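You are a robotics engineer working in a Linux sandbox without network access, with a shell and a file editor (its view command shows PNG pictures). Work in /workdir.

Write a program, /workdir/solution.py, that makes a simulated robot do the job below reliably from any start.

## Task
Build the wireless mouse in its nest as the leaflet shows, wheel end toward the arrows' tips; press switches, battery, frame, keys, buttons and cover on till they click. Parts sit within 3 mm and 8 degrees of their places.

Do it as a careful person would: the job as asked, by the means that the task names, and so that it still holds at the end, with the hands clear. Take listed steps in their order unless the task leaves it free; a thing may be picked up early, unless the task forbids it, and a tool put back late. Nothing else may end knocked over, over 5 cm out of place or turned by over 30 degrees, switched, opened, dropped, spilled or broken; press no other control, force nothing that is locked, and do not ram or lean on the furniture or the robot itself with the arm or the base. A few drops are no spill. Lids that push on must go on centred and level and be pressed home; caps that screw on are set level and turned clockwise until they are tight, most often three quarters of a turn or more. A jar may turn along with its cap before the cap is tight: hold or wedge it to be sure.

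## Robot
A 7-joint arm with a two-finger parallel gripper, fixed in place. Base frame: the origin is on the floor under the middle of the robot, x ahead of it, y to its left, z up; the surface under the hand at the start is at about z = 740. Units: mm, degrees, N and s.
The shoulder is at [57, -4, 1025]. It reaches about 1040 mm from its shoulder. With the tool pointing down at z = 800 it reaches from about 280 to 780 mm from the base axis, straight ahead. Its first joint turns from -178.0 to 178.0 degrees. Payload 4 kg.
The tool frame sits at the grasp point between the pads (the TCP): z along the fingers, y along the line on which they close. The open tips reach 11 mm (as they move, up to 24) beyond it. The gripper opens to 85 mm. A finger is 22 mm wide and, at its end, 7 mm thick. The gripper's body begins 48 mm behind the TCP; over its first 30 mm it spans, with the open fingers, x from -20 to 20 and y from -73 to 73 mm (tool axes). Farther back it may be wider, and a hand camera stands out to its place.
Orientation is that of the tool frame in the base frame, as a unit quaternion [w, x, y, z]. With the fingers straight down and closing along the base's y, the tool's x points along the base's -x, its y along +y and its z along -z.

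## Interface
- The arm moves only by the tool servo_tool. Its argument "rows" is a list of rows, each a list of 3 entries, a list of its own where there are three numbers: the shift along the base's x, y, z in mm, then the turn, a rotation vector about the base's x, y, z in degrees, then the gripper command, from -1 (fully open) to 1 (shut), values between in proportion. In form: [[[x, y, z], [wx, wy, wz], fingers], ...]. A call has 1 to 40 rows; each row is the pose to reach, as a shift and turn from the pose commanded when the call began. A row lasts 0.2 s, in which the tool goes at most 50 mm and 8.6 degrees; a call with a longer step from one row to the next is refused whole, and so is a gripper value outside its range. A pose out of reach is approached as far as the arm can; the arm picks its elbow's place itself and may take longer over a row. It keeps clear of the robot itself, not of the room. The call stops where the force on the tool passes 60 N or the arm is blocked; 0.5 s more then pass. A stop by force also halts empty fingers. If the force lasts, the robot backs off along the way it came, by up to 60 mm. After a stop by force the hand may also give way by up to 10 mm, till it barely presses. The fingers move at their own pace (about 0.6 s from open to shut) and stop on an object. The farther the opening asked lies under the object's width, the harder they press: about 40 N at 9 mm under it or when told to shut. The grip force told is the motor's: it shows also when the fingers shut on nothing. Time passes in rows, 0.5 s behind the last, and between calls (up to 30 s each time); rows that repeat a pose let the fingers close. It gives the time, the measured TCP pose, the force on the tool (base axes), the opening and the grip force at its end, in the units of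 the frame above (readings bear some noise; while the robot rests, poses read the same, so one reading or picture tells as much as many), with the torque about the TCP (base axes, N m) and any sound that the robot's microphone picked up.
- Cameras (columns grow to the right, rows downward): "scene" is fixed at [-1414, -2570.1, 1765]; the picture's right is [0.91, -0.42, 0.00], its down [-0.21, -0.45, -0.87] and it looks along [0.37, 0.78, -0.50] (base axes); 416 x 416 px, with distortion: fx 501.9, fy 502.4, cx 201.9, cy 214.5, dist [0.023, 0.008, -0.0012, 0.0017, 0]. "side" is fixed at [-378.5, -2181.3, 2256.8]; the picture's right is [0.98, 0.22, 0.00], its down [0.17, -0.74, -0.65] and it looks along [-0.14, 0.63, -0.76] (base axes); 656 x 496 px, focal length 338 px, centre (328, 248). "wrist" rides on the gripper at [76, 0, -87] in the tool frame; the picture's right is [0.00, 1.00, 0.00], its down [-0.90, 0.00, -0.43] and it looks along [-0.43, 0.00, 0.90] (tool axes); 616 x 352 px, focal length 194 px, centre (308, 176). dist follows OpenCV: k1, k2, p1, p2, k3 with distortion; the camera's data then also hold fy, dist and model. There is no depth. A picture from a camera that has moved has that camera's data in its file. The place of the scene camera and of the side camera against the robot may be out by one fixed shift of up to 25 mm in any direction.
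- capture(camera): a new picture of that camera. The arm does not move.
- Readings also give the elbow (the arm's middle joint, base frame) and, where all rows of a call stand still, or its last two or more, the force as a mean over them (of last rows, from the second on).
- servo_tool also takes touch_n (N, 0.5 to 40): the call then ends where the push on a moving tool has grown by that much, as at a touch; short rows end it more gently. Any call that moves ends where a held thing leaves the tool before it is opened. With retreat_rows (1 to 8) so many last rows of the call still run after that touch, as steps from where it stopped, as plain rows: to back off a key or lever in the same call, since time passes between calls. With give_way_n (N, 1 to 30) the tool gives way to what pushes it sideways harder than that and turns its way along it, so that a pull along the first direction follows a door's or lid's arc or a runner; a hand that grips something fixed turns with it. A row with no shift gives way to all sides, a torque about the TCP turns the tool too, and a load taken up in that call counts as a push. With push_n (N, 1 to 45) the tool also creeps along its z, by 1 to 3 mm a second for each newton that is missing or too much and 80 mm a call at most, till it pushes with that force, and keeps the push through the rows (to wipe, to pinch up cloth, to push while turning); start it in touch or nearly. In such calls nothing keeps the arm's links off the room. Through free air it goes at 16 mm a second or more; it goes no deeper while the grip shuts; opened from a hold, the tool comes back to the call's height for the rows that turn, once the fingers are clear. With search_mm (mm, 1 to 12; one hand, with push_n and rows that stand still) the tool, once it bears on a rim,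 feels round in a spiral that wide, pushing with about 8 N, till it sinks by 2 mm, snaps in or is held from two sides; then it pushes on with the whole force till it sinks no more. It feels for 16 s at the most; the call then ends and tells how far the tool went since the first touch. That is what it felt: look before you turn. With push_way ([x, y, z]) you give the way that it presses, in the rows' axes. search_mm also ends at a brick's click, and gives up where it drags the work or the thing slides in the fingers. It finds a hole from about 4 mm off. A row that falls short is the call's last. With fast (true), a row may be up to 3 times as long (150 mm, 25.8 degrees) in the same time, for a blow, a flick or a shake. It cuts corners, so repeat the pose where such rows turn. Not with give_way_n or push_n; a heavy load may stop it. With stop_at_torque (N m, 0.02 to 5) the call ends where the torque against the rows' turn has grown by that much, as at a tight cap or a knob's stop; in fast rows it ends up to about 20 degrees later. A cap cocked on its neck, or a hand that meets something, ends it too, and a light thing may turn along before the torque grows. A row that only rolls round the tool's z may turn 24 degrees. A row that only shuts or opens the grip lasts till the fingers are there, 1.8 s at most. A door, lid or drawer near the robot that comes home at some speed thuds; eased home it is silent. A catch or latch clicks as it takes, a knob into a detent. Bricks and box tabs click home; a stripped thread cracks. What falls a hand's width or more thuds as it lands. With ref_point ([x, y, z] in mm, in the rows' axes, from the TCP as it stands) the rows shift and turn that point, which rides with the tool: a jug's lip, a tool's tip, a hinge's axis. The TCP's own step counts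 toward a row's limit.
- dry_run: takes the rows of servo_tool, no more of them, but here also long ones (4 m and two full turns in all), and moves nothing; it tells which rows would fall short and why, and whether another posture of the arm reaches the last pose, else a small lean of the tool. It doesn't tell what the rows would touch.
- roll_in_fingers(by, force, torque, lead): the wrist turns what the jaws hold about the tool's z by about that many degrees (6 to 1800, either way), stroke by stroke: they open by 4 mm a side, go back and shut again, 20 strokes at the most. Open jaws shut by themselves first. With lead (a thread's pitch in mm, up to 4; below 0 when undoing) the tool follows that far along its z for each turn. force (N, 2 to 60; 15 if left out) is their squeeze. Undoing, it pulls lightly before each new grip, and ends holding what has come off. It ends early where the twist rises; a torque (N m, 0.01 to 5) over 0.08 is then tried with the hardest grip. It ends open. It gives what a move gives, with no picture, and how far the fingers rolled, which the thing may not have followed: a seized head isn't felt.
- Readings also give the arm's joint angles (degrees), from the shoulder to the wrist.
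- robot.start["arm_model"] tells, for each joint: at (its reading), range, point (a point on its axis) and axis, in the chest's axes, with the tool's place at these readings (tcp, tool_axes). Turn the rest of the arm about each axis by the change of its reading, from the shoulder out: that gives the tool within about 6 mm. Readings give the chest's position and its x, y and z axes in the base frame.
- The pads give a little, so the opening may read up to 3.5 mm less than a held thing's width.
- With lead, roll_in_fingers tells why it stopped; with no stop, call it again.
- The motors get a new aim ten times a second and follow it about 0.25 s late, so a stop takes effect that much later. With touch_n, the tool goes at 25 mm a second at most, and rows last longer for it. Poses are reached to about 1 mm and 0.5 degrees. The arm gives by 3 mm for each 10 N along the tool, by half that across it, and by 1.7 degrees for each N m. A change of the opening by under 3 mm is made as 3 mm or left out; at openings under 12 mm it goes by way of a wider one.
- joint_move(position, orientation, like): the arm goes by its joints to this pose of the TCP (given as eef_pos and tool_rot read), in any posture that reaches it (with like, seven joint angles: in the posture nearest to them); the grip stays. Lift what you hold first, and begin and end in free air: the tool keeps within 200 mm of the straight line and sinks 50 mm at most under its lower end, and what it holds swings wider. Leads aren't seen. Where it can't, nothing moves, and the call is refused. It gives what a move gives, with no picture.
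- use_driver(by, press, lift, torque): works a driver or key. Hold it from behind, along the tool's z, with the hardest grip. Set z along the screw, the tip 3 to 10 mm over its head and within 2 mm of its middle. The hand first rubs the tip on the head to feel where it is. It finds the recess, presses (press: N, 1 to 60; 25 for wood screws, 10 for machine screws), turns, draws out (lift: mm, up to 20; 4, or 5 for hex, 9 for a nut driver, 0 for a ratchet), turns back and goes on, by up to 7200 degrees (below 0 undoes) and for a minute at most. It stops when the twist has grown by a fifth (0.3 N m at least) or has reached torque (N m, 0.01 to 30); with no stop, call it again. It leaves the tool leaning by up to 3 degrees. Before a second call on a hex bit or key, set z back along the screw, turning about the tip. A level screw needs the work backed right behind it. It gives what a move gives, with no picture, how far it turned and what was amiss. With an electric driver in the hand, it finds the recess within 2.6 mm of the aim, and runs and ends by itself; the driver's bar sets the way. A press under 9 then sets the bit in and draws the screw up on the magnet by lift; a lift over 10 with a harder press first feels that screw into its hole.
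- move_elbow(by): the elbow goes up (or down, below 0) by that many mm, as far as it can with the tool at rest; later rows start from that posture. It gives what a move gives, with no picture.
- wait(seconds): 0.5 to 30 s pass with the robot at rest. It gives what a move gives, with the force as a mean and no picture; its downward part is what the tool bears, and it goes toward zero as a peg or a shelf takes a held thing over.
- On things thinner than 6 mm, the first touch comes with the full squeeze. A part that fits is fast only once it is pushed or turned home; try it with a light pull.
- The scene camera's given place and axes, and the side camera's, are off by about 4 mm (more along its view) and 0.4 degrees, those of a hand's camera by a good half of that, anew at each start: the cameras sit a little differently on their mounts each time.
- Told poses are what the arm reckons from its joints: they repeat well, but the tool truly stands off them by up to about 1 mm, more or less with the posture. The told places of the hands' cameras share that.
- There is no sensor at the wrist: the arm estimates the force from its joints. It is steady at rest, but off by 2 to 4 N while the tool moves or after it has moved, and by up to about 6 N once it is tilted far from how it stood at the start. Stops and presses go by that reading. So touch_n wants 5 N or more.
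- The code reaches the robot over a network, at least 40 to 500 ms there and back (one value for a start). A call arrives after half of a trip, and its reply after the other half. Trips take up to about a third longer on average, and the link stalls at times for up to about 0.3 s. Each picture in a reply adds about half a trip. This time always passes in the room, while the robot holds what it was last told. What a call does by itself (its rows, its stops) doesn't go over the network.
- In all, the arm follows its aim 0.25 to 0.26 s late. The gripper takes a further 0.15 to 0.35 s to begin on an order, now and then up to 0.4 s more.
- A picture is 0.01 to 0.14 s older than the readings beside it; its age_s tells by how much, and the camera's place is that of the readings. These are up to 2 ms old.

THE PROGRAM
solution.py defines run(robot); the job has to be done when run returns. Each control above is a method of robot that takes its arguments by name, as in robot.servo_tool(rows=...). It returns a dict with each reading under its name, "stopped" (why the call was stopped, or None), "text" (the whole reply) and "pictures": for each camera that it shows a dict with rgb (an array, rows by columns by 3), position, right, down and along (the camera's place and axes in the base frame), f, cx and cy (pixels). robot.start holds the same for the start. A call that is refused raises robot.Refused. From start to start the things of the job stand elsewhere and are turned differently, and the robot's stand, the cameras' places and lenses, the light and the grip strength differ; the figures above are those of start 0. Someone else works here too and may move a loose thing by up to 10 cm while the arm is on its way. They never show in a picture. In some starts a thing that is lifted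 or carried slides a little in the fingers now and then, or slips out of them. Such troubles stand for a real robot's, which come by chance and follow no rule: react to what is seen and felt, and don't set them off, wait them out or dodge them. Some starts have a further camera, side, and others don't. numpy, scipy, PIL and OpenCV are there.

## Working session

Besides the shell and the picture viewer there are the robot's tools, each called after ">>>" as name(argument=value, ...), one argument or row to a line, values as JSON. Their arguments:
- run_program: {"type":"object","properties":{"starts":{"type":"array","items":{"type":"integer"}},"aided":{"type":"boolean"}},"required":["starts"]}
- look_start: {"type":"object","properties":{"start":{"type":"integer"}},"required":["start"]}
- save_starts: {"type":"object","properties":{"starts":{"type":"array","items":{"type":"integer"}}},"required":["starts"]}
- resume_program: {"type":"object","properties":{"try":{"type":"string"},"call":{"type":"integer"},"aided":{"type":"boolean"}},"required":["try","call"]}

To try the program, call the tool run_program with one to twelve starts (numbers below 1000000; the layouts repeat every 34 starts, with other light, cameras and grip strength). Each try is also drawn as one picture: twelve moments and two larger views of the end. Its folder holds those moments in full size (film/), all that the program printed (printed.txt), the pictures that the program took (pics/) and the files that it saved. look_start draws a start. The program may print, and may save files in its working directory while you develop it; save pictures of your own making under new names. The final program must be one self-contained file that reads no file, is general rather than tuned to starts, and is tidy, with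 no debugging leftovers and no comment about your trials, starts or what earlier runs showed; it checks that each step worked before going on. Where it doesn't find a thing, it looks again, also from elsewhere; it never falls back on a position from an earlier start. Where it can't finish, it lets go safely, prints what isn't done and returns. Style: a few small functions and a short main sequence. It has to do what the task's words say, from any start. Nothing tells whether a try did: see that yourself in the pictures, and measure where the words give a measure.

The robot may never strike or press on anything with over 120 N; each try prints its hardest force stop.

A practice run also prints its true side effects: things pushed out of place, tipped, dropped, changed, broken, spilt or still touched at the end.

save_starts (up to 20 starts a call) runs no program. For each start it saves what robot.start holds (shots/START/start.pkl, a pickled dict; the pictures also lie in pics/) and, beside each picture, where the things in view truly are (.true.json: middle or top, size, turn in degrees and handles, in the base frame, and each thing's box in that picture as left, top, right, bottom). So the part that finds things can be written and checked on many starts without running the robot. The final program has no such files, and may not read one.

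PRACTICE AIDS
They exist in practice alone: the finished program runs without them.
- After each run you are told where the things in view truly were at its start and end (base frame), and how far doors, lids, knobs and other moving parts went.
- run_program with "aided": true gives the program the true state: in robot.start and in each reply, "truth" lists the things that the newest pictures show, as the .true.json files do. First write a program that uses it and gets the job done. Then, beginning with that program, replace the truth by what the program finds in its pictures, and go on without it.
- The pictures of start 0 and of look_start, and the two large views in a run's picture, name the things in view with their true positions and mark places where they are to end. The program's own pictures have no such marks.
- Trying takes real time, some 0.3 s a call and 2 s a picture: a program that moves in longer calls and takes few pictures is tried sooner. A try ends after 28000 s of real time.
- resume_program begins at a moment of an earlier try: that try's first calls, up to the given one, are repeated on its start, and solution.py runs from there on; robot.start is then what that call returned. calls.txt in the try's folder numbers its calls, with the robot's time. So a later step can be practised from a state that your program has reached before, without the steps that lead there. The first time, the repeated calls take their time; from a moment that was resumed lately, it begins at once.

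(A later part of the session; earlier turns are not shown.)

```bash
cd /workdir && cat src/g_handle.py
```

```text
# ---------------------------------------------------------------- finding loose parts

PATIENCE = 3    # after so many failed grasps at one part, another of its kind is preferred
CREAM = 17      # the hue under which a pale thing is a stand, and no part
GREEN = 0.62    # the greenness that tells the board from a bare rest and from another product's board


def overlook(bench, point, slant=0):
    """A close view from above a point of the table, or from one side with this slant."""
    outward = bearing(point - bench.arm.shoulder)
    leans, twists = (0, 12, -12, 25, -25, 38, 50), (0, 30, -30, 60, -60)
    for margin, lean, twist, side in itertools.product((20, 8), leans, twists, SIDES):
        tool = hand(0, 0, 0, outward + twist, lean)
        eye = at(*point[:2], bench.table + 160, outward + twist) @ shift(-160 * np.tan(np.radians(lean - 8)), 160 * side * slant)
        tool = shift(*(eye - tool @ MOUNT)[:3, 3]) @ tool
        tool = raised(tool, max(0, bench.table + 62 - tool[2, 3]))
        if bench.allows(tool, margin=margin):
            return bench.wide_look_from(tool)
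    raise Trouble("it can't be looked at")


def silhouette(view, part, pose, margin):
    return covered(view.thing.shape, [view.project(apply(pose, part.shape.corners))], margin)


def greenness(view, pose):
    """The share of the board's bare corners that, in this pose, don't show the colour of a light thing."""
    bare = [(s * x, y) for s in SIDES for x in (14, 16.5, 19) for y in (-25, -17, -14, 7, 12, 17, 22)]
    return 1 - view.read(BOARD.tints(view) & (view.colour[..., 1] > 0.9), apply(pose, level(bare, 1.6))).mean()


def shows_colour(view, part, pose):
    """Whether the part's own colour, or the wheel's dark tread, shows where it would be in this pose."""
    v, u = np.nonzero(silhouette(view, part, pose, 0) & view.open)
    if len(u) < 10:
        return False
    if part is WHEEL:
        return np.mean(view.colour[v, u, 1] < 0.7) > 0.2
    signs, pale = view.signs(u, v, pose[2, 3] + 6), part.signs[0, 3, 1] < 1
    return part is BOARD or (signs[2] > CREAM if pale else part.resembles(signs))


def stands_alone(view, part, pose):
    """Whether the part, in this pose, makes up most of a blob, or is on its stand."""
    outline = silhouette(view, part, pose, 0) & view.open
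    _, labels = cv2.connectedComponents((view.thing & view.open).astype(np.uint8))
    blob = np.isin(labels, labels[outline & view.thing])
    return part.on_stand or (outline & blob).sum() > 0.45 * (outline | blob).sum()


def rock(part, pose, views, weight):
    """The best fit from tilts all about this pose."""
    for _ in range(3):
        guesses = [pose @ shift(*part.middle) @ turn(x, y) @ shift(*-part.middle) for x in (-4, 0, 4) for y in (-7, 0, 7)]
        fits = [fit(part.shape, guess, views, ANYHOW) for guess in guesses]
        pose, score = max(fits, key=lambda found: found[1] * weight(found[0]))
    return pose, score


def search_tilted(bench, part, views, middle, weight=lambda pose: 1):
    """Seeks a part that lies tilted on other things, about this middle; a large one again about the best pose so far."""
    tilts = np.minimum(20, 900 / part.size[1::-1]) * [(x, y) for x in range(-2, 3) for y in range(-2, 3) if not x * y]
    rests = [part.resting(turn(*tilt) @ rest) for rest in part.rests[:1 if part.size.max() > 100 else None] for tilt in tilts]
    for _ in range(3):
        feet = np.unique(np.maximum(middle[2] - np.arange(0, 8 + part.size[2], 2.5), bench.table))
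        points = np.vstack([around(np.r_[middle[:2], z], min(9, 2 + part.size.max() / 4)) for z in feet])
        pose, score = search(part, rests, views, points, ANYHOW, weight)
        if part.large:
            pose, score = rock(part, pose, views, weight)
        if score > 0.42 or not part.large:
            break
        middle = apply(pose, part.middle) + [0, 0, 5]
    return pose, score


def examine(bench, part, point, lost=False):
    """Looks closely for the part about a point of the table; gives its pose and the view, or None.

    It is sought at the blobs that resemble it, then at the point and, if it was lost there, wherever something new lies.
    A second view is taken if the first leaves a doubt, or if the part may have fallen over.
    """
    views, point = [view := overlook(bench, point)], np.r_[point[:2], bench.table]
    blobs = [middle for middle, signs in view.things if part.resembles(signs) and np.linalg.norm(middle - point) < 50 + 60 * lost]
    blobs.sort(key=lambda middle: np.linalg.norm(middle - point))
    places = [("blob", around(np.r_[middle[:2], bench.table], 14)) for middle in blobs] or [("point", around(point, 14))]
    if lost:
        points = around(point, 90)
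        new = cell(bench.ever_bare, points) & view.read(view.loose & part.tints(view), points + [0, 0, 3])
        places.append(("new", points[new]))
    reach = np.inf if part.large and cell(bench.ever_bare, point) else 110
    disturbed = part.rests[1:] and any(kind is part and np.linalg.norm(point - left) < reach for kind, left in bench.left)
    for reason, points in places:
        if not len(points):
            continue
        pose, score = search(part, part.rests[:1], [view], points)
        if score < 0.42 or disturbed or not shows_colour(view, part, pose):
            views = views if views[1:] else [view, overlook(bench, point, 0.55)]
            rests = [rest for rest in part.rests if disturbed or upright(rest) or not part.large]
            pose, score = search(part, rests, views, points)
        if reason == "new" and part.large and score < 0.55 and len(points) > 150:
            leaning = search_tilted(bench, part, views, np.median(points, 0) + [0, 0, 8])
            pose, score = leaning if leaning[1] > max(score + 0.08, 0.36) else (pose, score)
        if part is BOARD and score < 0.5 and max(greenness(each, pose) for each in views) < GREEN:
            continue
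        twin = {LEFT: RIGHT, RIGHT: LEFT}.get(part)
        rival = search(twin, twin.rests[:1], views, points)[1] - 0.1 * (not upright(pose)) if twin else 0
        least = max(rival, 0.31 if reason == "blob" or part.large else 0.38)
        coloured = any(shows_colour(each, part, pose) for each in views)
        alone = any(stands_alone(each, part, pose) for each in views)
        log("  examine", part.name, reason, len(views), score, coloured, alone, pose[:3, 3], bearing(pose[:, 1]) - 90, pose[2, 2], truth(part, pose))
        if score > least and coloured and (alone or reason != "point") and not bench.on_nest(pose[:3, 3]):
            view.others = view.thing & ~silhouette(view, part, pose, 3)
            return right_way_round(bench, part, pose, view) if part.spot else pose, view
    return None


def seek_board(bench, point):
    """Seeks the board by its edges all about a point, since off its rest it hardly stands out from the mat."""
    with contextlib.suppress(Trouble):
        view, points = overlook(bench, point), around(np.r_[point[:2], bench.table], 95)[::2]
        points = points[view.read(cv2.dilate((view.loose & view.open).astype(np.uint8), np.ones((25, 25))), points) > 0]
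        if not len(points):
            return None
        pose, score = search(BOARD, BOARD.rests[1:], [view], points, weight=lambda pose: greenness(view, pose) ** 3)
        log("  examine board wide 1", score, greenness(view, pose), len(points), truth(BOARD, pose))
        if score < 0.25 or greenness(view, pose) < GREEN:
            return None
        middle = apply(pose, BOARD.middle)
        views = [view := overlook(bench, middle), overlook(bench, middle, 0.55)]
        pose, score = search(BOARD, BOARD.rests, views, around(np.r_[middle[:2], bench.table], 12))
        if score < 0.45:
            pose, score = search_tilted(bench, BOARD, views, middle + [0, 0, 8], lambda pose: greenness(view, pose) ** 3)
        log("  examine board close 2", score, greenness(view, pose), truth(BOARD, pose))
        if score > 0.36 and greenness(view, pose) > GREEN and not bench.on_nest(pose[:3, 3]):
            view.others = view.thing & ~silhouette(view, BOARD, pose, 3)
            return pose, view
    return None


def changes(bench, part, view, before):
    """A mask of the largest patch in which the nest looks other than before; a white part doesn't show on the plate."""
    pixels = np.indices(view.size).T.reshape(-1, 2)
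    points = view.ground(pixels, bench.nest[2, 3] + 4).reshape(*view.thing.shape, 3)
    old, near = before.read(before.colour, points), np.ones((3, 3))
    change = np.maximum(view.colour - 1.08 * cv2.dilate(old, near), 0.92 * cv2.erode(old, near) - view.colour).max(2)
    dazzled = np.minimum(view.rgb, before.read(before.rgb, points)).min(2) > 205
    changed = cv2.morphologyEx(((change > 0.06) & ~dazzled & view.open).astype(np.uint8), cv2.MORPH_OPEN, np.ones((3, 3)))
    _, labels = cv2.connectedComponents(cv2.dilate(changed, np.ones((31 if part in (LEFT, RIGHT, COVER) else 7,) * 2)))
    return (changed > 0) & (labels == np.bincount(labels[(changed > 0) & bench.on_nest(points)], minlength=1).argmax())


def intrusion(bench, part):
    """Two views of the nest, masks of what has changed in it since the last step, and the middle of that; or None."""
    views = bench.overview()
    masks = [changes(bench, part, view, before) for view, before in zip(views, bench.reference)]
    log("  changed", [mask.sum() for mask in masks])
    if min(mask.sum() for mask in masks) < 50:
        return None
    rays = np.array([[view.ground(np.argwhere(mask)[:, ::-1], bench.nest[2, 3] + z).mean(0) for z in range(-7, 50)]
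                     for view, mask in zip(views, masks)])
    return views, masks, rays[:, np.linalg.norm(rays[0] - rays[1], axis=1).argmin()].mean(0)


def examine_nest(bench, part):
    """Looks for the part where the nest has changed since the last step; gives its pose and a view, or None."""
    if not (found := intrusion(bench, part)):
        return None
    views, masks, middle = found
    for view, mask in zip(views, masks):
        view.open &= cv2.dilate(mask.astype(np.uint8), np.ones((int(part.size.max() / 2) + 3,) * 2)) > 0
        view.others = np.zeros_like(mask)

    def overlap(pose):
        outlines = np.array([silhouette(view, part, pose, 0) & view.open for view in views])
        return (outlines & masks).sum() / (outlines | masks).sum()

    pose, score = search_tilted(bench, part, views, middle, overlap)
    log("  on nest", score, overlap(pose), apply(inv(bench.nest), middle), apply(inv(bench.nest) @ pose, part.middle), bearing(pose[:, 1]) - 90, pose[2, :3], truth(part, pose))
    return (pose, views[0]) if score > 0.3 and overlap(pose) > 0.22 else None


def stroke(bench, part, line):
    """Points for the shut finger tips along the x of this pose and off the nest, just clear of what is fitted in it;
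    and how ill they serve to push off a part that lies at the pose's origin.
    """
    plate = apply(bench.nest, level(list(itertools.product(range(-52, 53, 8), range(-78, 79, 12))), 6))
    x, y, z = apply(inv(line), np.r_[bench.edges, plate]).T
    half, floor = part.size.max() / 2, bench.table + 2 - line[2, 3]
    end = x[abs(y) < half].max(initial=0) + 25
    points = np.array([(s, 0, z[(abs(x - s) < 22) & (abs(y) < 12.5)].max(initial=floor) + 2.5)
                       for s in np.arange(-half - 14, end, 7)])
    in_the_way = z[(x > 0) & (abs(y) < half / 2)].max(initial=floor)
    return apply(line, points), points[points[:, 0] < -half / 2, 2].max() + in_the_way + end / 3


def brush_off(bench, part):
    """Gently pushes a part that can't be taken there off the nest; tells whether anything lay on it."""
    if not (found := intrusion(bench, part)):
        return False
    arm, ways = bench.arm, []
    for heading, side, turned in itertools.product(range(0, 360, 30), (0, -6, 6, -12, 12), (90, -90)):
        line = at(*found[2], bearing(bench.nest[:3, 0]) + heading) @ shift(y=side)
        points, cost = stroke(bench, part, line)
        tools = [hand(*point, bearing(line[:3, 0]) + turned) @ shift(z=-tip_depth(0)) for point in points]
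        repeats = sum(np.linalg.norm((tools[0] - old)[:2, 3]) < 20 for old in bench.brushed)
        if bench.allows(tools[0], 0, 15) and bench.allows(tools[-1], 0, 15):
            ways.append((cost + abs(side) / 2 + abs(arm.polar(tools[0])[3]) / 90 + 20 * repeats, tools))
    if not ways:
        return False
    cost, tools = min(ways, key=lambda way: way[0])
    log("  BRUSH", cost, apply(inv(bench.nest), found[2]), [apply(inv(bench.nest) @ t, [0, 0, tip_depth(0)]) for t in (tools[0], tools[len(tools) // 3], tools[-1])])
    bench.brushed.append(tools[0])
    above = raised(tools[0], bench.nest[2, 3] + 95 - tools[0][2, 3])
    arm.go(raised(arm.aim, 40))
    arm.open(0)
    bench.travel(above)
    if not arm.feel(tools[0], 6, pace=4):
        arm.servo(arm.path(tools[1:]), touch_n=12)
    log("   brushed to", apply(inv(bench.nest) @ arm.tool, [0, 0, tip_depth(0)]), arm.reading["stopped"])
    arm.go(raised(arm.aim, (above - arm.aim)[2, 3]), pace=8)
    return True


def finds(bench, part, near):
    """Looks for a loose part where it was left, then from the nest outward; surveys the table again if need be."""
    if near is not None:
        yield examine(bench, part, near, lost=True)
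        if part is BOARD:
            yield from (seek_board(bench, near + off) for off in level([(0, 0), *disc(0, 0, 120, 6)], 0))
    for turned in (6, -6, None):
        tried = []
        while points := [middle for middle, signs in bench.sightings if part.resembles(signs)
                         and all(np.linalg.norm(middle - old) > 20 for old in tried)]:
            tried.append(min(points, key=lambda point: np.linalg.norm(point - bench.nest[:3, 3])))
            yield examine(bench, part, tried[-1])
        if turned is not None:
            log("  NOTE survey")
            bench.survey(turned)
    for point in [point for kind, point in bench.left if kind is part][::-1]:
        yield examine(bench, part, point, lost=True)


def locate(bench, part, near):
    """A loose part's pose and a view of it; one that the hand has failed at again and again comes last."""
    doubtful = []
    for pose, view in filter(None, finds(bench, part, near)):
        if sum(apart(pose, tool) < 15 + part.size.max() / 2 for tool in bench.failed) < PATIENCE:
            return pose, view
        doubtful.append((pose, view))
    if len(bench.brushed) < 2 * PATIENCE and brush_off(bench, part):
        raise Trouble("it lay askew on the nest")
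    if not doubtful:
        raise Missing(f"no {part.name} is to be seen")
    del bench.failed[:-2]
    return doubtful[-1]


def whiteness(view, part, pose):
    """How much the middle of the part's top stands out white."""
    points = np.array([[(x, s * part.spot[0], part.size[2] + 0.2) for s in (-1, 0, 1)] for x in np.linspace(-1, 1, 5)])
    if (view.camera - pose)[:3, 3] @ pose[:3, 2] < part.size[2] + 10:
        return 0.0
    pale = cv2.remap(view.colour.min(2), view.project(apply(pose, points)).astype(np.float32), None, cv2.INTER_LINEAR)
    return np.mean(pale[:, 1] - pale[:, ::2].max(1))


def right_way_round(bench, part, pose, view):
    """Finds the face of a box that has the white spot, from the sides too; if none shows it, it is underneath."""
    ways = [pose @ shift(*part.middle) @ turn(*angles) @ shift(*-part.middle) for angles in [(), *part.spot[1]]]
    white = np.array([whiteness(view, part, way) for way in ways])
    for k in np.argsort(-white):
        tools = [hand(*apply(pose, part.middle)[:2], bench.table + 55, bearing(ways[k][:3, 2]) + off) for off in (0, 40, -40)]
        tool = next((tool for tool in tools if bench.allows(tool, margin=20)), None)
        if white.max() < 0.15 and abs(ways[k][2, 2]) < 0.5 and tool is not None:
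            view = bench.look_from(tool)
            white[k] = whiteness(view, part, fit(part.shape, ways[k], [view], ON_TABLE)[0])
    log("  white", white)
    return ways[np.argmax(white + [0.15 * (way[2, 2] < -0.5) for way in ways])]


# ---------------------------------------------------------------- taking parts and putting them down

TIPPED, ROLLED = 68, 80     # the greatest leans at which the hand puts a small and a large part down


class Grasp:
    """A hold on a part that lies in this pose: the fingers come to it askew and rolled by some degrees, open by some play."""

    def __init__(self, part, pose, hold, skew, roll, play):
        self.part, self.pose, self.hold, self.skew, self.roll, self.play = part, pose, hold, skew, roll, play
        self.gap = min(85, hold[1] + play + min(24, part.size.max()) * np.sin(np.radians(abs(skew))))
        self.risk = abs(skew) * (1 + hold[1] / 10) + roll ** 2 * hold[1] / 25 - play

    def tool(self, pose):
        tips = nudged(pose @ self.hold[0], [0, 0, 0, 0, 0, self.skew])
        rise = (self.gap / 2 + 4) * np.sin(np.radians(abs(self.roll)))
        return nudged(tips, [0, 0, rise, *self.roll * np.cross(tips[:3, 1], [0, 0, 1])]) @ shift(z=-tip_depth(self.hold[1]))

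    def crowding(self, bench, view):
        """How many points of the fingers would come down on other things, and of the mouse would be in their way."""
        tool, tip = self.tool(self.pose), tip_depth(self.gap)
        soles = apply(tool, [(x, s * (self.gap / 2 + out), tip - back) for x in (-11, -5, 0, 5, 11)
                             for s in SIDES for out, back in ((1, 0), (4, 0), (8, 0), (8, 8), (14, 11))])
        low = soles[:, 2] < bench.table + 12
        soles[:, 2] = bench.table + 3
        x, y, z = apply(inv(tool), bench.edges).T
        swept = (abs(x) < 11) & (abs(y) > self.hold[1] / 2) & (abs(y) < self.gap / 2 + np.where(z < tip - 8, 15, 7.5))
        return view.read(view.others, soles)[low].sum() + 10 * np.sum(swept & (z < tip_depth(self.hold[1]))) ** 0.5

    def snags(self, bench, view):
        """The crowding, and more if this grasp has failed before."""
        tool = self.tool(self.pose)
        failures = sum(np.linalg.norm((tool - old)[:3] * [12, 12, 12, 1]) < 4 for old in bench.failed)
        return self.crowding(bench, view) + 8 * failures

    def effort(self, bench, view):
        tool = self.tool(self.pose)
        _, _, _, twist, _, lean, _ = bench.arm.polar(tool)
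        return self.risk + 5 * self.snags(bench, view) + abs(lean) / 3 + abs(twist) / 30 + bench.tightness(tool, self.gap) / 4


def easiest(bench, view, part, pose, holds, skews=(0,), rolls=(0,)):
    """The easiest way to take a part by one of these holds, or None if the arm can take none."""
    grasps = [Grasp(part, pose, *way) for way in itertools.product(holds, skews, rolls, (12, 8, 5))]
    best, least = None, np.inf
    for grasp in sorted(grasps, key=lambda grasp: grasp.risk):
        if grasp.risk < least and bench.allows(grasp.tool(pose), min(85, grasp.gap + 8)):
            if (effort := grasp.effort(bench, view)) < least:
                best, least = grasp, effort
    return best


def take(bench, grasp, above):
    """Looks at the part once more from just over it, then grips and lifts it."""
    if not grasp:
        raise Trouble("it is out of reach")
    arm, part, pose, width = bench.arm, grasp.part, grasp.pose, grasp.hold[1]
    log("  grasp skew", grasp.skew, "roll", grasp.roll, "play", grasp.play, "crowd", grasp.crowding(bench, above), arm.polar(grasp.tool(pose))[[0, 3, 5]], width)
    bench.failed.append(grasp.tool(pose))
    arm.open(grasp.gap)
    view = bench.look_from(raised(grasp.tool(pose), 26))
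    seen, score = fit(part.shape, pose, [view], ON_TABLE)
    if score < 0.35 or apart(seen, pose) > 3:
        raise Trouble("it has been moved")
    pose, _ = fit(part.shape, pose, [above, view], [3, 3, 0.5, 0.01, 0.01, 8], reaches=(2, 1.5, 1.25))
    goal = grasp.tool(pose)
    arm.feel(goal, 7, pace=3)
    if arm.tool[2, 3] - goal[2, 3] > 1.6:
        raise Trouble("the fingers met something")
    if width > 20:
        arm.open(width - 6)
    if arm.gap > width - 4:
        arm.open(0)
    miss = (inv(arm.tool) @ goal)[:3, 3]
    log("  grip t", arm.reading["clock"], arm.gap, width, miss, "hover", score, (seen - pose)[:3, 3])
    if not width - 4 < arm.gap < width + 2.5 + abs(grasp.skew) * width / 400:
        raise Trouble("the fingers missed it")
    bench.failed.pop()
    bench.sightings = [(middle, signs) for middle, signs in bench.sightings if np.linalg.norm((middle - pose[:3, 3])[:2]) > 16]
    arm.part, arm.held = part, shift(miss[0], 0, miss[2] + tip_depth(width)) @ inv(grasp.hold[0])
    arm.go(raised(goal, 22), pace=8)


def look_at_held(bench):
    """A view, with the held part's pose in the fingers brought up to date; it must not have slid far."""
    arm, view = bench.arm, bench.look()
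    pose = view.tool @ arm.held
    spread = [2, 0.3, 1 if arm.part in (LEFT, RIGHT) else 0.1, 0.3, 0.3, 2]
    seen, score = fit(arm.part.shape, pose, [view], spread, axes=view.tool)
    tilted, other = max((fit(arm.part.shape, view.tool @ shift(z=21) @ turn(y=12 * s) @ shift(z=-20) @ arm.held, [view],
                             [3, 0.3, 3, 0.3, 8, 2], axes=view.tool) for s in SIDES), key=lambda found: found[1])
    new = inv(view.tool) @ seen
    log("  held", (new - arm.held)[:3, 3], rotvec(new @ inv(arm.held)), score, "slid", rotvec(inv(view.tool) @ tilted @ inv(arm.held))[1], other, truth(arm.part, seen))
    if score < 0.3 or apart(seen, pose) > 2.2 or (other > score + 0.2 and np.linalg.norm(rotvec(inv(seen) @ tilted)) > 7):
        raise Trouble("it has slid in the fingers")
    arm.held = new
    return view


def let_go(arm, gap):
    arm.part = arm.held = None
    arm.open(gap)


def free_spot(bench, lean):
    """The tool's pose for putting the held part down with this lean, where the table is bare under the whole hand,
    and the point at which the part will come to rest.
    """
    arm, part, space = bench.arm, bench.arm.part, room(~bench.bare)
    spots = bench.points()[::4, ::4][(space > part.size.max() / 2 + 26)[::4, ::4] & (bench.headroom > 130)[::4, ::4]]
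    spots = spots[abs(np.linalg.norm(spots[:, :2] - arm.shoulder[:2], axis=1) - 505) < 165]
    spots = spots[np.argsort(np.linalg.norm(spots - (arm.aim + bench.nest)[:3, 3] / 2, axis=1))]
    middles, radii = hand_balls(min(85, arm.gap + 40))
    for twists in ((0, 25, -25), (55, -55, 85, -85)):
        for spot, twist in itertools.product(spots, twists):
            heading = bearing(spot - arm.shoulder) + twist
            tool = hand(0, 0, 0, heading, lean)
            corners = apply(tool @ arm.held, part.shape.corners)
            fall = apply(turn(z=heading), [-0.3 * np.ptp(corners[:, 2]) * (lean > TIPPED), 0, 0])
            tool = shift(*spot - fall - np.r_[corners.mean(0)[:2], corners[:, 2].min()]) @ tool
            balls = apply(tool, middles)
            if (bench.allows(tool) and bench.allows(raised(tool, 65)) and (lean <= TIPPED or bench.allows(tool @ shift(z=-45)))
                    and np.all((cell(space, balls) > radii) | (balls[:, 2] - radii > bench.table + 22))):
                log("  spot", spot, twist, lean)
                return tool, spot
    raise Trouble("there is no free spot to put it")


def set_down(bench, lean):
    """Puts the held part on a free spot, with the fingers leaning that much, and notes where it is."""
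    arm, (tool, spot) = bench.arm, free_spot(bench, lean)
    radius, angle = arm.polar(tool)[:2]
    upright_over, leaning_over = arm.unpolar(min(radius - 30, 640), angle, bench.table + 130), raised(tool, 105)
    if lean > 25:
        bench.travel(upright_over)
        arm.swing(leaning_over)
    bench.travel(raised(tool, 25))
    if not arm.feel(raised(tool, 4), 5, pace=4):
        arm.feel(raised(tool, -4), 5)
    bench.left.append((arm.part, spot))
    let_go(arm, arm.gap + 12)
    arm.go(arm.aim @ shift(z=-45) if lean > TIPPED else raised(arm.aim, 15), pace=8)
    if lean > 25:
        arm.go(raised(arm.aim, (leaning_over - arm.aim)[2, 3]))
        arm.swing(upright_over)


# ---------------------------------------------------------------- standing parts up, and fetching them into reach

def turned_holds(part, holds):
    """These holds, on every side of the part that looks the same."""
    return [(turn(z=angle) @ tips, width) for tips, width in holds for angle in part.turns]


def tipping_holds(part, pose, table):
    """Holds with the pads' corners by which a lying part is tipped over, so that its top comes up."""
    lean = -12 if part is KEY else 0
    corners = apply(pose, part.shape.corners)
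    for axis, side in itertools.product((0, 1), SIDES):
        way = side * np.cross(pose[:3, axis], [0, 0, 1])
        if abs(pose[2, axis]) < 0.2 and way @ pose[:3, 2] > -0.1 and (np.ptp(corners @ way) < 30 or part.large):
            face = corners[(part.shape.corners - part.middle)[:, axis] > part.size[axis] / 2 - 0.45].mean(0)
            face -= pose[:3, axis] * part.size[axis] / 2
            for cover in np.arange(4, 0, -0.25):
                corner = np.r_[(face - cover * way)[:2], max(face[2] - cover, table + 0.7 - 21.4 * np.sin(np.radians(lean)))]
                tips = hand(*corner, bearing(way), lean) @ shift(x=10.7)
                if apply(hand(0, 0, 0, 0, TIPPED) @ shift(x=10.7) @ inv(tips), corners)[:, 2].min() < -1.8:
                    break
            yield inv(pose) @ tips, part.size[axis]


def rolling_holds(part, pose, table):
    """Holds by its sides by which a large part that is upside down is rolled over its lower end."""
    heading = bearing(np.copysign(1, pose[2, 1]) * pose[:3, 1])
    tips, width = next(hold for hold in (*part.beneath, part.hold, *part.others) if abs(hold[0][0, 1]) > 0.9 and hold[1] > 20)
    for lean, along in itertools.product((-30, -24), (5, -3, 13)):
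        yield inv(pose) @ at(*(pose @ tips)[:2, 3], table + 1.5, heading) @ hand(along, 0, 0, 0, lean) @ shift(x=-10.7), width


def moving_holds(part, pose, steepest):
    """Holds for moving a part as it lies, with the fingers leaning more and more."""
    if pose[2, 2] > 0.85:
        holds = turned_holds(part, [*part.others, part.hold])[::max(1, len(part.turns) // 4)]
    elif pose[2, 2] < -0.85 and part.beneath:
        holds = part.beneath
    else:
        middle, heights = apply(pose, part.middle), apply(pose, part.shape.corners)[:, 2]
        axes = min((pose @ turn(z=angle) for angle in part.turns), key=lambda turned: abs(turned[2, 0]))
        shallow = heights.max() - (3.8 if part.spot else 7.5)
        depths = {max(heights.min() + 0.8, middle[2] - 5), middle[2] - 1.5, max(middle[2] - 1.5, shallow)}
        holds = [(inv(pose) @ hand(*middle[:2], z, bearing(axes[:3, axis]) + 90), part.size[axis]) for z in sorted(depths)
                 for axis in range(3) if abs(axes[2, axis]) < max(0.4, abs(axes[2, :3]).min() + 0.1) and part.size[axis] < 70]
    for (tips, width), flip, lean in itertools.product(holds, (0, 180), range(-30, steepest + 1, 10)):
        corner = np.copysign(10.7, lean)
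        for along in (-corner * max(1 - abs(lean) / 40, -0.15) + off for off in ([0] if lean else [0, 7, -7])):
            yield tips @ turn(z=flip) @ shift(x=along) @ turn(y=lean) @ shift(x=corner), width


def pick_up(bench, part, hold, near=None):
    """Finds a part, stands it up or fetches it if need be, and takes it by this hold."""
    arm = bench.arm
    for _ in range(5):
        pose, view = locate(bench, part, near)
        roll = pose[2, 2] < -0.7 and part.large
        righting_holds = rolling_holds if roll else tipping_holds
        holds = turned_holds(part, [hold]) if upright(pose) else righting_holds(part, pose, bench.table)
        grasp = direct = easiest(bench, view, part, pose, holds)
        if not direct or direct.snags(bench, view):
            fetch = easiest(bench, view, part, pose, moving_holds(part, pose, 60), range(-24, 25, 6), (-5, -3, 0, 3, 5))
            if fetch and (not direct or fetch.snags(bench, view) < direct.snags(bench, view)):
                grasp = fetch
        if not grasp:
            bench.failed.extend(PATIENCE * [pose])
        take(bench, grasp, view)
        if grasp is direct and upright(pose):
            arm.held = arm.held @ grasp.hold[0] @ inv(hold[0])
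            return look_at_held(bench)
        rise = np.degrees(np.arccos(np.clip(pose[2, 2], -1, 1))) if grasp is direct else 0
        set_down(bench, min(ROLLED if roll else TIPPED, arm.polar(grasp.tool(pose))[5] + rise))
        near = bench.left[-1][1]
    raise Trouble("it couldn't be brought into a position to take it")
```

```bash
cd /workdir && cat src/h_fit.py; cat src/z_main.txt; cat fin.py
```

```text
# ---------------------------------------------------------------- fitting parts

class Step:
    """A part's place in the mouse.

    entry: how high over its place it may meet its guides; lodged: how high over it it is surely in them.
    press: where the shut finger tips press it home.
    """

    def __init__(self, part, place, entry, lodged, press=None, hold=None, play=4.0):
        self.part, self.place, self.entry, self.lodged = part, shift(*place), entry, lodged
        self.press, self.hold, self.play = press, hold or part.hold, play


STEPS = [
    Step(BOTTOM, (0, 0, 0), 10, 2.5, play=10),
    Step(LENS, (0, -3.5, 2.4), 3, 1.2),
    Step(BOARD, (0, 15.55, 7.8), 10.5, 2),
    Step(SWITCH, (-0.3, 10.9, 9.4), 3, 3.3, hand(4.5, 0, 6.5, 0), grip(3, 0, 3, 0, 12.6), play=3),
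    *(Step(SWITCH, (s * 16.45, 32.8, 9.4), 3, 4.2, hand(s * 6.5, 0, 6.5, 0), play=3) for s in SIDES),
    Step(WHEEL, (0, 33.5, 16.3), 14, 1.4),
    *(Step(WEIGHT, (x, -36.6, 2.4), 5, 2.5) for x in (-14, 0, 14)),
    Step(BATTERY, (0, -21.7, 2.4), 5, 2.8, hand(0, 2, 12.2, 90)),
    Step(FRAME, (0, 0, 7.7), 23, 2.8, hand(0, 5, 15, 90), play=10),
    *(Step(KEY, (0, y, 19.9), 4, 2.2, hand(0, -5, 15.1, 90)) for y in (13.3, 2)),
    Step(LEFT, (-17.05, 23.8, 19.5), 10, 6, hand(-2, 8, 10.3, 0)),
    Step(RIGHT, (17.05, 23.8, 19.5), 10, 6, hand(2, 8, 10.3, 0)),
    Step(COVER, (0, -30.9, 19.5), 5, 3.5, hand(0, 5, 16.3, 0), play=10),
]


def mouse_pose(bench, *views):
    """The pose of the nest with all that is fitted in it, as these views show it."""
    arm = bench.arm
    held = [(arm.part.shape, views[0].tool @ arm.held)] if arm.part else []

    def scene(values):
        bodies = bench.bodies(nudged(bench.nest, values))
        return [(view, view.camera, *body, bodies + held) for view in views for body in bodies if body[0] is not BOTTOM.shape]

    values, score = align(scene, [0.5, 0.5, 0.01, 0.01, 0.01, 0.4], (2.5, 2, 1.5, 1.25))
    log("  base", (inv(bench.nest) @ nudged(bench.nest, values))[:3, 3], values[5], score)
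    return nudged(bench.nest, values)


def insert(bench, step):
    """Sets the held part into its guides, feeling for them if it lands on a rim."""
    arm = bench.arm
    for _ in range(2):
        bench.travel(raised(bench.nest @ step.place @ inv(arm.held), max(step.entry, 10) + 14))
        seat = mouse_pose(bench, look_at_held(bench)) @ step.place
        goal = seat @ inv(arm.held)
        if step.part is COVER:
            arm.go(*(seat @ shift(0, -2.5, z) @ inv(arm.held) for z in (20, step.entry + 1.5)), pace=8)
        arm.land(raised(goal, step.entry + 1.5))
        arm.feel(raised(goal, -4), 6)
        log("  DEPTH", (inv(seat) @ arm.tool @ arm.held)[:3, 3])
        if (arm.tool - goal)[2, 3] > step.lodged:
            arm.servo([(arm.aim, arm.twist)] * 2, push_n=8, search_mm=3)
            arm.relax()
            log("  NOTE SEARCH", (inv(seat) @ arm.tool @ arm.held)[:3, 3], arm.reading["stopped"])
        if bench.spare_clicks() > 0 or (arm.tool - goal)[2, 3] <= step.lodged:
            let_go(arm, step.hold[1] + step.play)
            return arm.go(raised(arm.aim, 24), pace=6)
        arm.go(raised(arm.aim, step.entry + 4), pace=6)
    raise Trouble("it won't go into its place")


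def press(arm, tips):
    """Presses with the shut fingers, up to three times, till there is a click."""
    tool, clicks = tips @ shift(z=-tip_depth(0)), arm.clicks
    arm.open(0)
    for force in (32, 32, 38):
        arm.go(raised(tool, max(25, (arm.aim - tool)[2, 3])), raised(tool, 7))
        arm.feel(raised(tool, -6), 6)
        log("  TOP", (arm.tool - tool)[2, 3])
        arm.feel(raised(arm.aim, -30), force)
        height = (arm.tool - tool)[2, 3]
        log("  PRESSED", (arm.tool - tool)[:3, 3], "CLICK" if arm.clicks > clicks else "NOCLICK")
        arm.go(raised(tool, 25), pace=8)
        if arm.clicks > clicks:
            return
    if abs(height) > 0.7:
        raise Trouble("it doesn't click")


def check_seated(bench, step):
    """Makes sure that the part lies in its place, and presses it home if it has to click; gives the last views."""
    views = bench.overview()
    if bench.spare_clicks() > 0:
        return views
    seat = mouse_pose(bench, *views) @ step.place
    pose, score = fit(step.part.shape, seat, views, [3, 3, 2, 0.01, 0.01, 8], bench.bodies())
    log("  SEAT", (inv(seat) @ pose)[:3, 3], rotvec(inv(seat) @ pose)[2], score, truth(step.part, pose))
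    if score < 0.25 or apart(pose, seat) > 3 or abs(rotvec(inv(seat) @ pose)[2]) > 8:
        raise Trouble("it isn't in its place")
    if step.press is None:
        return views
    press(bench.arm, seat @ step.press)
    return bench.overview()


def press_again(bench):
    """If a catch has come undone: presses the fitted parts that the frame doesn't cover, till it has clicked again."""
    parts = [step.part for step in bench.fitted]
    first = min(parts.index(FRAME) + 1, len(parts) - 1) if FRAME in parts else 0
    for step in reversed(bench.fitted[first:]):
        if step.press is not None and bench.spare_clicks() < 0:
            log("  NOTE press again", step.part.name)
            tips = bench.nest @ step.place @ step.press
            bench.travel(raised(tips, 50))
            with contextlib.suppress(Trouble):
                press(bench.arm, tips)


def withdraw(bench):
    """Opens the hand, and takes it up and out of a steep lean."""
    arm = bench.arm
    let_go(arm, min(85, arm.gap + 8))
    arm.go(raised(arm.aim, 25), pace=8)
    radius, angle, _, *turns = arm.polar(arm.aim)
    if turns[2] > 40:
        bench.travel(arm.unpolar(min(radius, 590), angle, bench.table + 130, *turns))
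        arm.swing(arm.unpolar(min(radius, 590) - 30, angle, bench.table + 130))


def lies_in_place(bench, step, pose, view):
    """Whether a part that was found in the nest lies in its own place, the right way round."""
    part, off = step.part, inv(bench.nest @ step.place) @ pose
    askew = min(np.linalg.norm(rotvec(off @ turn(z=angle))) for angle in part.turns)
    face_up = not part.spot or whiteness(view, part, pose) > 0.15
    return np.linalg.norm(off[:2, 3]) < 2.5 and off[2, 3] < step.lodged + 1 and askew < 16 and face_up


def put_back(bench):
    """Puts the held part on the table; gives the point where it lies."""
    arm = bench.arm
    arm.go(raised(arm.aim, 20), pace=8)
    set_down(bench, np.clip(arm.polar(arm.aim)[5], -30, TIPPED))
    return bench.left[-1][1]


def recover(bench, step, may_stay):
    """After a mishap: gets the part onto the table, and gives the point about which it should be.

    If it may stay, and lies in its place, it is left there and no point is given.
    """
    arm, part = bench.arm, step.part
    if not arm.part:
        bench.left.append((part, np.r_[arm.tool[:2, 3], bench.table]))
        withdraw(bench)
        if bench.spare_clicks() > 0:
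            return None
        if not (found := examine_nest(bench, part)):
            return bench.left[-1][1]
        pose, view = found
        if may_stay and lies_in_place(bench, step, pose, view):
            log("  NOTE stays")
            return None
        grasp = easiest(bench, view, part, pose, moving_holds(part, pose, 30), range(-45, 46, 15))
        misses = sum(bench.on_nest(tool[:3, 3]) for tool in bench.failed) - len(bench.brushed)
        if part.large and (not grasp or misses > 2 * PATIENCE) and brush_off(bench, part):
            raise Trouble("it lay askew on the nest")
        take(bench, grasp, view)
    return put_back(bench)


def install(bench, step):
    """Takes a part and fits it, over again if something goes wrong."""
    log("==", step.part.name, "call", REC.n)
    bench.failed, bench.brushed = [], []
    for attempt in range(20):
        try:
            near = recover(bench, step, may_stay=attempt % 2) if attempt else None
            if near is not None or not attempt:
                press_again(bench)
                pick_up(bench, step.part, step.hold, near)
                sabotage(bench, step)
                insert(bench, step)
            views = check_seated(bench, step)
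            bench.fitted.append(step)
            return bench.remember(views)
        except Trouble as trouble:
            log("  TROUBLE", REC.n, trouble, "t", bench.arm.reading["clock"], "in nest", (inv(bench.nest) @ bench.arm.tool)[:3, 3])
            reason = trouble
    raise Missing(f"the {step.part.name} couldn't be fitted: {reason}")


def prepare(bench):
    """Finds the nest and the parts, and calibrates the hand camera."""
    for turned in (0, 6, -6):
        try:
            bench.find_nest(first=not turned)
            bench.survey(turned)
            bench.calibrate()
            return bench.remember(bench.overview())
        except Trouble as trouble:
            log("  TROUBLE", REC.n, trouble)
            reason = trouble
    raise Missing(reason)


def park(bench):
    """Puts down what the hand still holds, and takes it well clear of everything."""
    arm = bench.arm
    with contextlib.suppress(Trouble):
        if arm.part:
            put_back(bench)
    with contextlib.suppress(Trouble):
        withdraw(bench)
        arm.go(raised(arm.aim, 30))
        bench.travel(arm.unpolar(430, arm.polar(arm.aim)[1], bench.table + 250))


def build(bench, first=0):
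    try:
        if not first:
            prepare(bench)
        for k, step in enumerate(STEPS):
            if k >= first and k < LAST:
                checkpoint(bench, k)
                install(bench, step)
        print("The mouse is built." if bench.spare_clicks() >= 0 else "All parts are in, but one of them hasn't clicked home.")
    except Missing as reason:
        log("GAVE UP", reason)
        print(f"Stopped: {reason}. Not fitted:", ", ".join(step.part.name for step in STEPS[len(bench.fitted):]))
    park(bench)


def run(robot):
    build(Bench(Arm(robot)))
def report(bench):
    if len(bench.fitted) < len(STEPS):
        print("Not fitted:", ", ".join(step.part.name for step in STEPS[len(bench.fitted):]))
    elif bench.spare_clicks() < 0:
        print("All parts are in, but one of them hasn't clicked home.")
    else:
        print("The mouse is built.")


def run(robot):
    bench = Bench(Arm(robot))
    try:
        prepare(bench)
        for step in STEPS:
            install(bench, step)
    except Exception as reason:
        print(f"Stopped: {reason}.")
    park(bench)
    report(bench)
# builds the tidy final program from src/ -> final.py
import ast, glob, re, sys
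s = ''.join(open(f).read() for f in sorted(glob.glob('/workdir/src/[a-k]_*.py')))
def dev(n):
    if isinstance(n, ast.Expr) and isinstance(n.value, ast.Call) and getattr(n.value.func, 'id', '') in ('log', 'sabotage', 'checkpoint'): return True
    return isinstance(n, ast.If) and not n.orelse and all(map(dev, n.body))
kill = set()
for n in ast.walk(ast.parse(s)):
    if isinstance(n, ast.stmt) and dev(n): kill |= set(range(n.lineno, n.end_lineno + 1))
s = '\n'.join(l.rstrip() for i, l in enumerate(s.split('\n'), 1) if i not in kill)
s = s[:s.index('def build(bench')] + open('/workdir/src/z_main.txt').read()
open('/workdir/final.py', 'w').write(s)
for i, l in enumerate(s.split('\n'), 1):
    if len(l) > 130 or re.search(r'\b(log|truth|REC|LAST|extra)\b', l): print(i, len(l), l)
print(len(s.split('\n')), 'lines')
```

```bash
cd /workdir && cat ed.py && sed -n 1,30p src/a_geo.py && cat src/c_view.py | sed -n 1,110p
```

```text
def sub(f,a,b):
    f='/workdir/src/'+f; s=open(f).read(); assert s.count(a)==1,(f,s.count(a),a); open(f,'w').write(s.replace(a,b))
def between(f,a,b,new):
    f='/workdir/src/'+f; s=open(f).read(); i=s.index(a); j=s.index(b,i) if b else len(s); open(f,'w').write(s[:i]+new+s[j:])
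"""Builds the wireless mouse in its nest, guided by the hand camera."""
import contextlib
import functools
import itertools

import cv2
import numpy as np
from scipy.ndimage import binary_fill_holes
from scipy.spatial import ConvexHull
from scipy.spatial.transform import Rotation


class Trouble(Exception):
    """A step did not work."""


class Missing(Exception):
    """A part can't be had."""


class Slip(Trouble):
    """The held part has fallen."""


# ---------------------------------------------------------------- poses (4 x 4, mm and degrees)

def shift(x=0.0, y=0.0, z=0.0):
    T = np.eye(4)
    T[:3, 3] = x, y, z
    return T


# ---------------------------------------------------------------- pictures

MOUNT = shift(75.7, 0, -87) @ turn(y=-25.5) @ turn(z=90)    # the hand camera's nominal place on the tool
MAT = np.array([0.45, 1.0, 0.78])                           # the table's green; colours are scaled to it


def covered(size, clouds, margin):
    """A mask of the picture's border and of the convex hulls of these clouds of pixels, widened by a margin."""
    mask = np.zeros(size, np.uint8)
    for pixels in clouds:
        cv2.fillConvexPoly(mask, cv2.convexHull(np.rint(pixels).astype(np.int32)), 1)
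    return cv2.dilate(mask, np.ones((2 * margin + 1,) * 2), borderValue=1) > 0


class View:
    """A picture of the hand camera, with the poses of the tool and the camera."""

    def __init__(self, picture, tool, mount, gap, held=None):
        self.rgb = picture["rgb"].astype(np.float32)
        self.light = (self.rgb / 255) ** 2.2
        self.focal, self.centre = picture["f"], np.array([picture["cx"], picture["cy"]]) - 0.5
        self.size = np.array(self.rgb.shape[1::-1])
        self.tool, self.camera, self.fingers = tool, tool @ mount, finger_shape(gap)
        soft = cv2.GaussianBlur(self.rgb, (0, 0), 0.6) + 4
        red, green, blue = soft[..., 0] / soft[..., 1], soft[..., 1], soft[..., 2] / soft[..., 1]
        mat = (red < 0.7) & (blue > 0.6) & (blue < 1) & (green > 45)
        self.colour = soft * MAT / (np.median(soft[mat], 0) if mat.any() else 110 * MAT)
        self.tint = self.colour[..., ::2] / self.colour[..., 1:2]
        self.thing = np.linalg.norm(self.tint - MAT[::2], axis=2) > 0.17
        solids = [hull.points for hull in self.fingers.hulls] + ([] if held is None else [held])
        self.open = ~covered(green.shape, [self.project(apply(tool, points)) for points in solids], 3)

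    def project(self, points, camera=None):
        local = apply(inv(self.camera if camera is None else camera), points)
        return local[..., :2] / np.maximum(local[..., 2:], 1) * self.focal + self.centre

    def ground(self, pixels, z):
        """Where the rays through these pixels meet the level z."""
        rays = np.c_[(pixels - self.centre) / self.focal, np.ones(len(pixels))] @ self.camera[:3, :3].T
        eye = self.camera[:3, 3]
        return eye + rays * (z - eye[2]) / np.minimum(rays[:, 2:], -0.05)

    def pixels(self, points):
        return np.moveaxis(np.clip(np.rint(self.project(points)), 0, self.size - 1).astype(int), -1, 0)

    def read(self, layer, points):
        """A layer's values where these points show."""
        u, v = self.pixels(points)
        return layer[v, u]

    def signs(self, u, v, z):
        """The length and width of a patch of pixels at the level z, and its hue, vividness and brightness."""
        width, length = np.sqrt(12 * np.abs(np.linalg.eigvalsh(np.cov(self.ground(np.c_[u, v], z)[:, :2].T))))
        vivid = np.linalg.norm(self.tint[v, u] - MAT[::2], axis=1)
        red, green, blue = self.colour[v, u][vivid >= np.median(vivid)].mean(0)
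        tint = np.array([red, blue]) / green - MAT[::2]
        return np.array([length, width, bearing(tint), np.linalg.norm(tint), green])

    def blobs(self, z):
        """The middles and signs of the loose things that show whole on the mat."""
        _, labels, stats, _ = cv2.connectedComponentsWithStats((self.loose | ~self.open).astype(np.uint8))
        for label in 1 + np.flatnonzero((stats[1:, 4] >= 6) & (stats[1:, 4] < 20000)):
            v, u = np.nonzero(labels == label)
            middle = self.ground(np.c_[u, v], z).mean(0)
            if self.open[v, u].all() and self.slant(middle) < 1.25:
                yield middle, self.signs(u, v, z)

    def slant(self, points):
        """The tangent of the angle between straight down and the line of sight to these points."""
        rays = points - self.camera[:3, 3]
        return np.linalg.norm(rays[..., :2], axis=-1) / -rays[..., 2]

    def edginess(self):
        """How much of an edge there is at each pixel, for eight directions of the edge."""
        down, right = np.gradient(cv2.GaussianBlur(self.rgb, (0, 0), 0.8), axis=(0, 1))
        angles = np.arange(8) * np.pi / 8
        rise = np.array([np.linalg.norm(down * np.cos(a) - right * np.sin(a), axis=2) for a in angles], np.float32)
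        rise = np.maximum(rise - 1.3 * np.roll(rise, 4, 0) - 1, 0) * self.open
        return rise / (rise + 5)

    def agreement(self, shape, pose, shifts):
        """How well the shape's edges lie on the picture's, in this pose moved by each of the shifts."""
        points, ways = shape.edges(apply(inv(pose), self.camera[:3, 3]))
        points, ahead = (apply(pose, p[::len(p) // 70 + 1]) for p in (points, points + ways))
        direction = np.rint(bearing((self.project(ahead) - self.project(points)).T) / 22.5).astype(int) % 8
        u, v = self.pixels(points + shifts[:, None])
        return self.edginess[direction, v, u].mean(1)

    def match(self, shape, pose, others, reach):
        """Pairs a shape's edges with the picture's: (points, pixels found, normals, strengths)."""
        eye = self.camera[:3, 3]
        points, ways = shape.edges(apply(inv(pose), eye))
        for other, place in [*others, (self.fingers, self.tool)]:
            if other is not shape or place is not pose:
                shown = ~other.hides(apply(inv(place) @ pose, points), apply(inv(place), eye))
                points, ways = points[shown], ways[shown]
        pixels = self.project(apply(pose, points))
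        along = self.project(apply(pose, points + ways)) - pixels
        scale = np.linalg.norm(along, axis=1)
        keep = (pixels > 4).all(1) & (pixels < self.size - 5).all(1) & (scale > 0.25 * np.median(np.r_[scale, 0]))
        points, pixels, along = points[keep], pixels[keep], along[keep] / scale[keep, None]
        if not keep.any():
            return points, pixels, along, np.zeros(0)
        normals = along[:, ::-1] * [-1, 1]
        steps = np.arange(-reach - 1, reach + 1.01, 0.25)
        lines = pixels[:, None] + steps[:, None] * normals[:, None]
        profile = sum(cv2.remap(self.light, (lines + s * along[:, None]).astype(np.float32), None, cv2.INTER_CUBIC)
```

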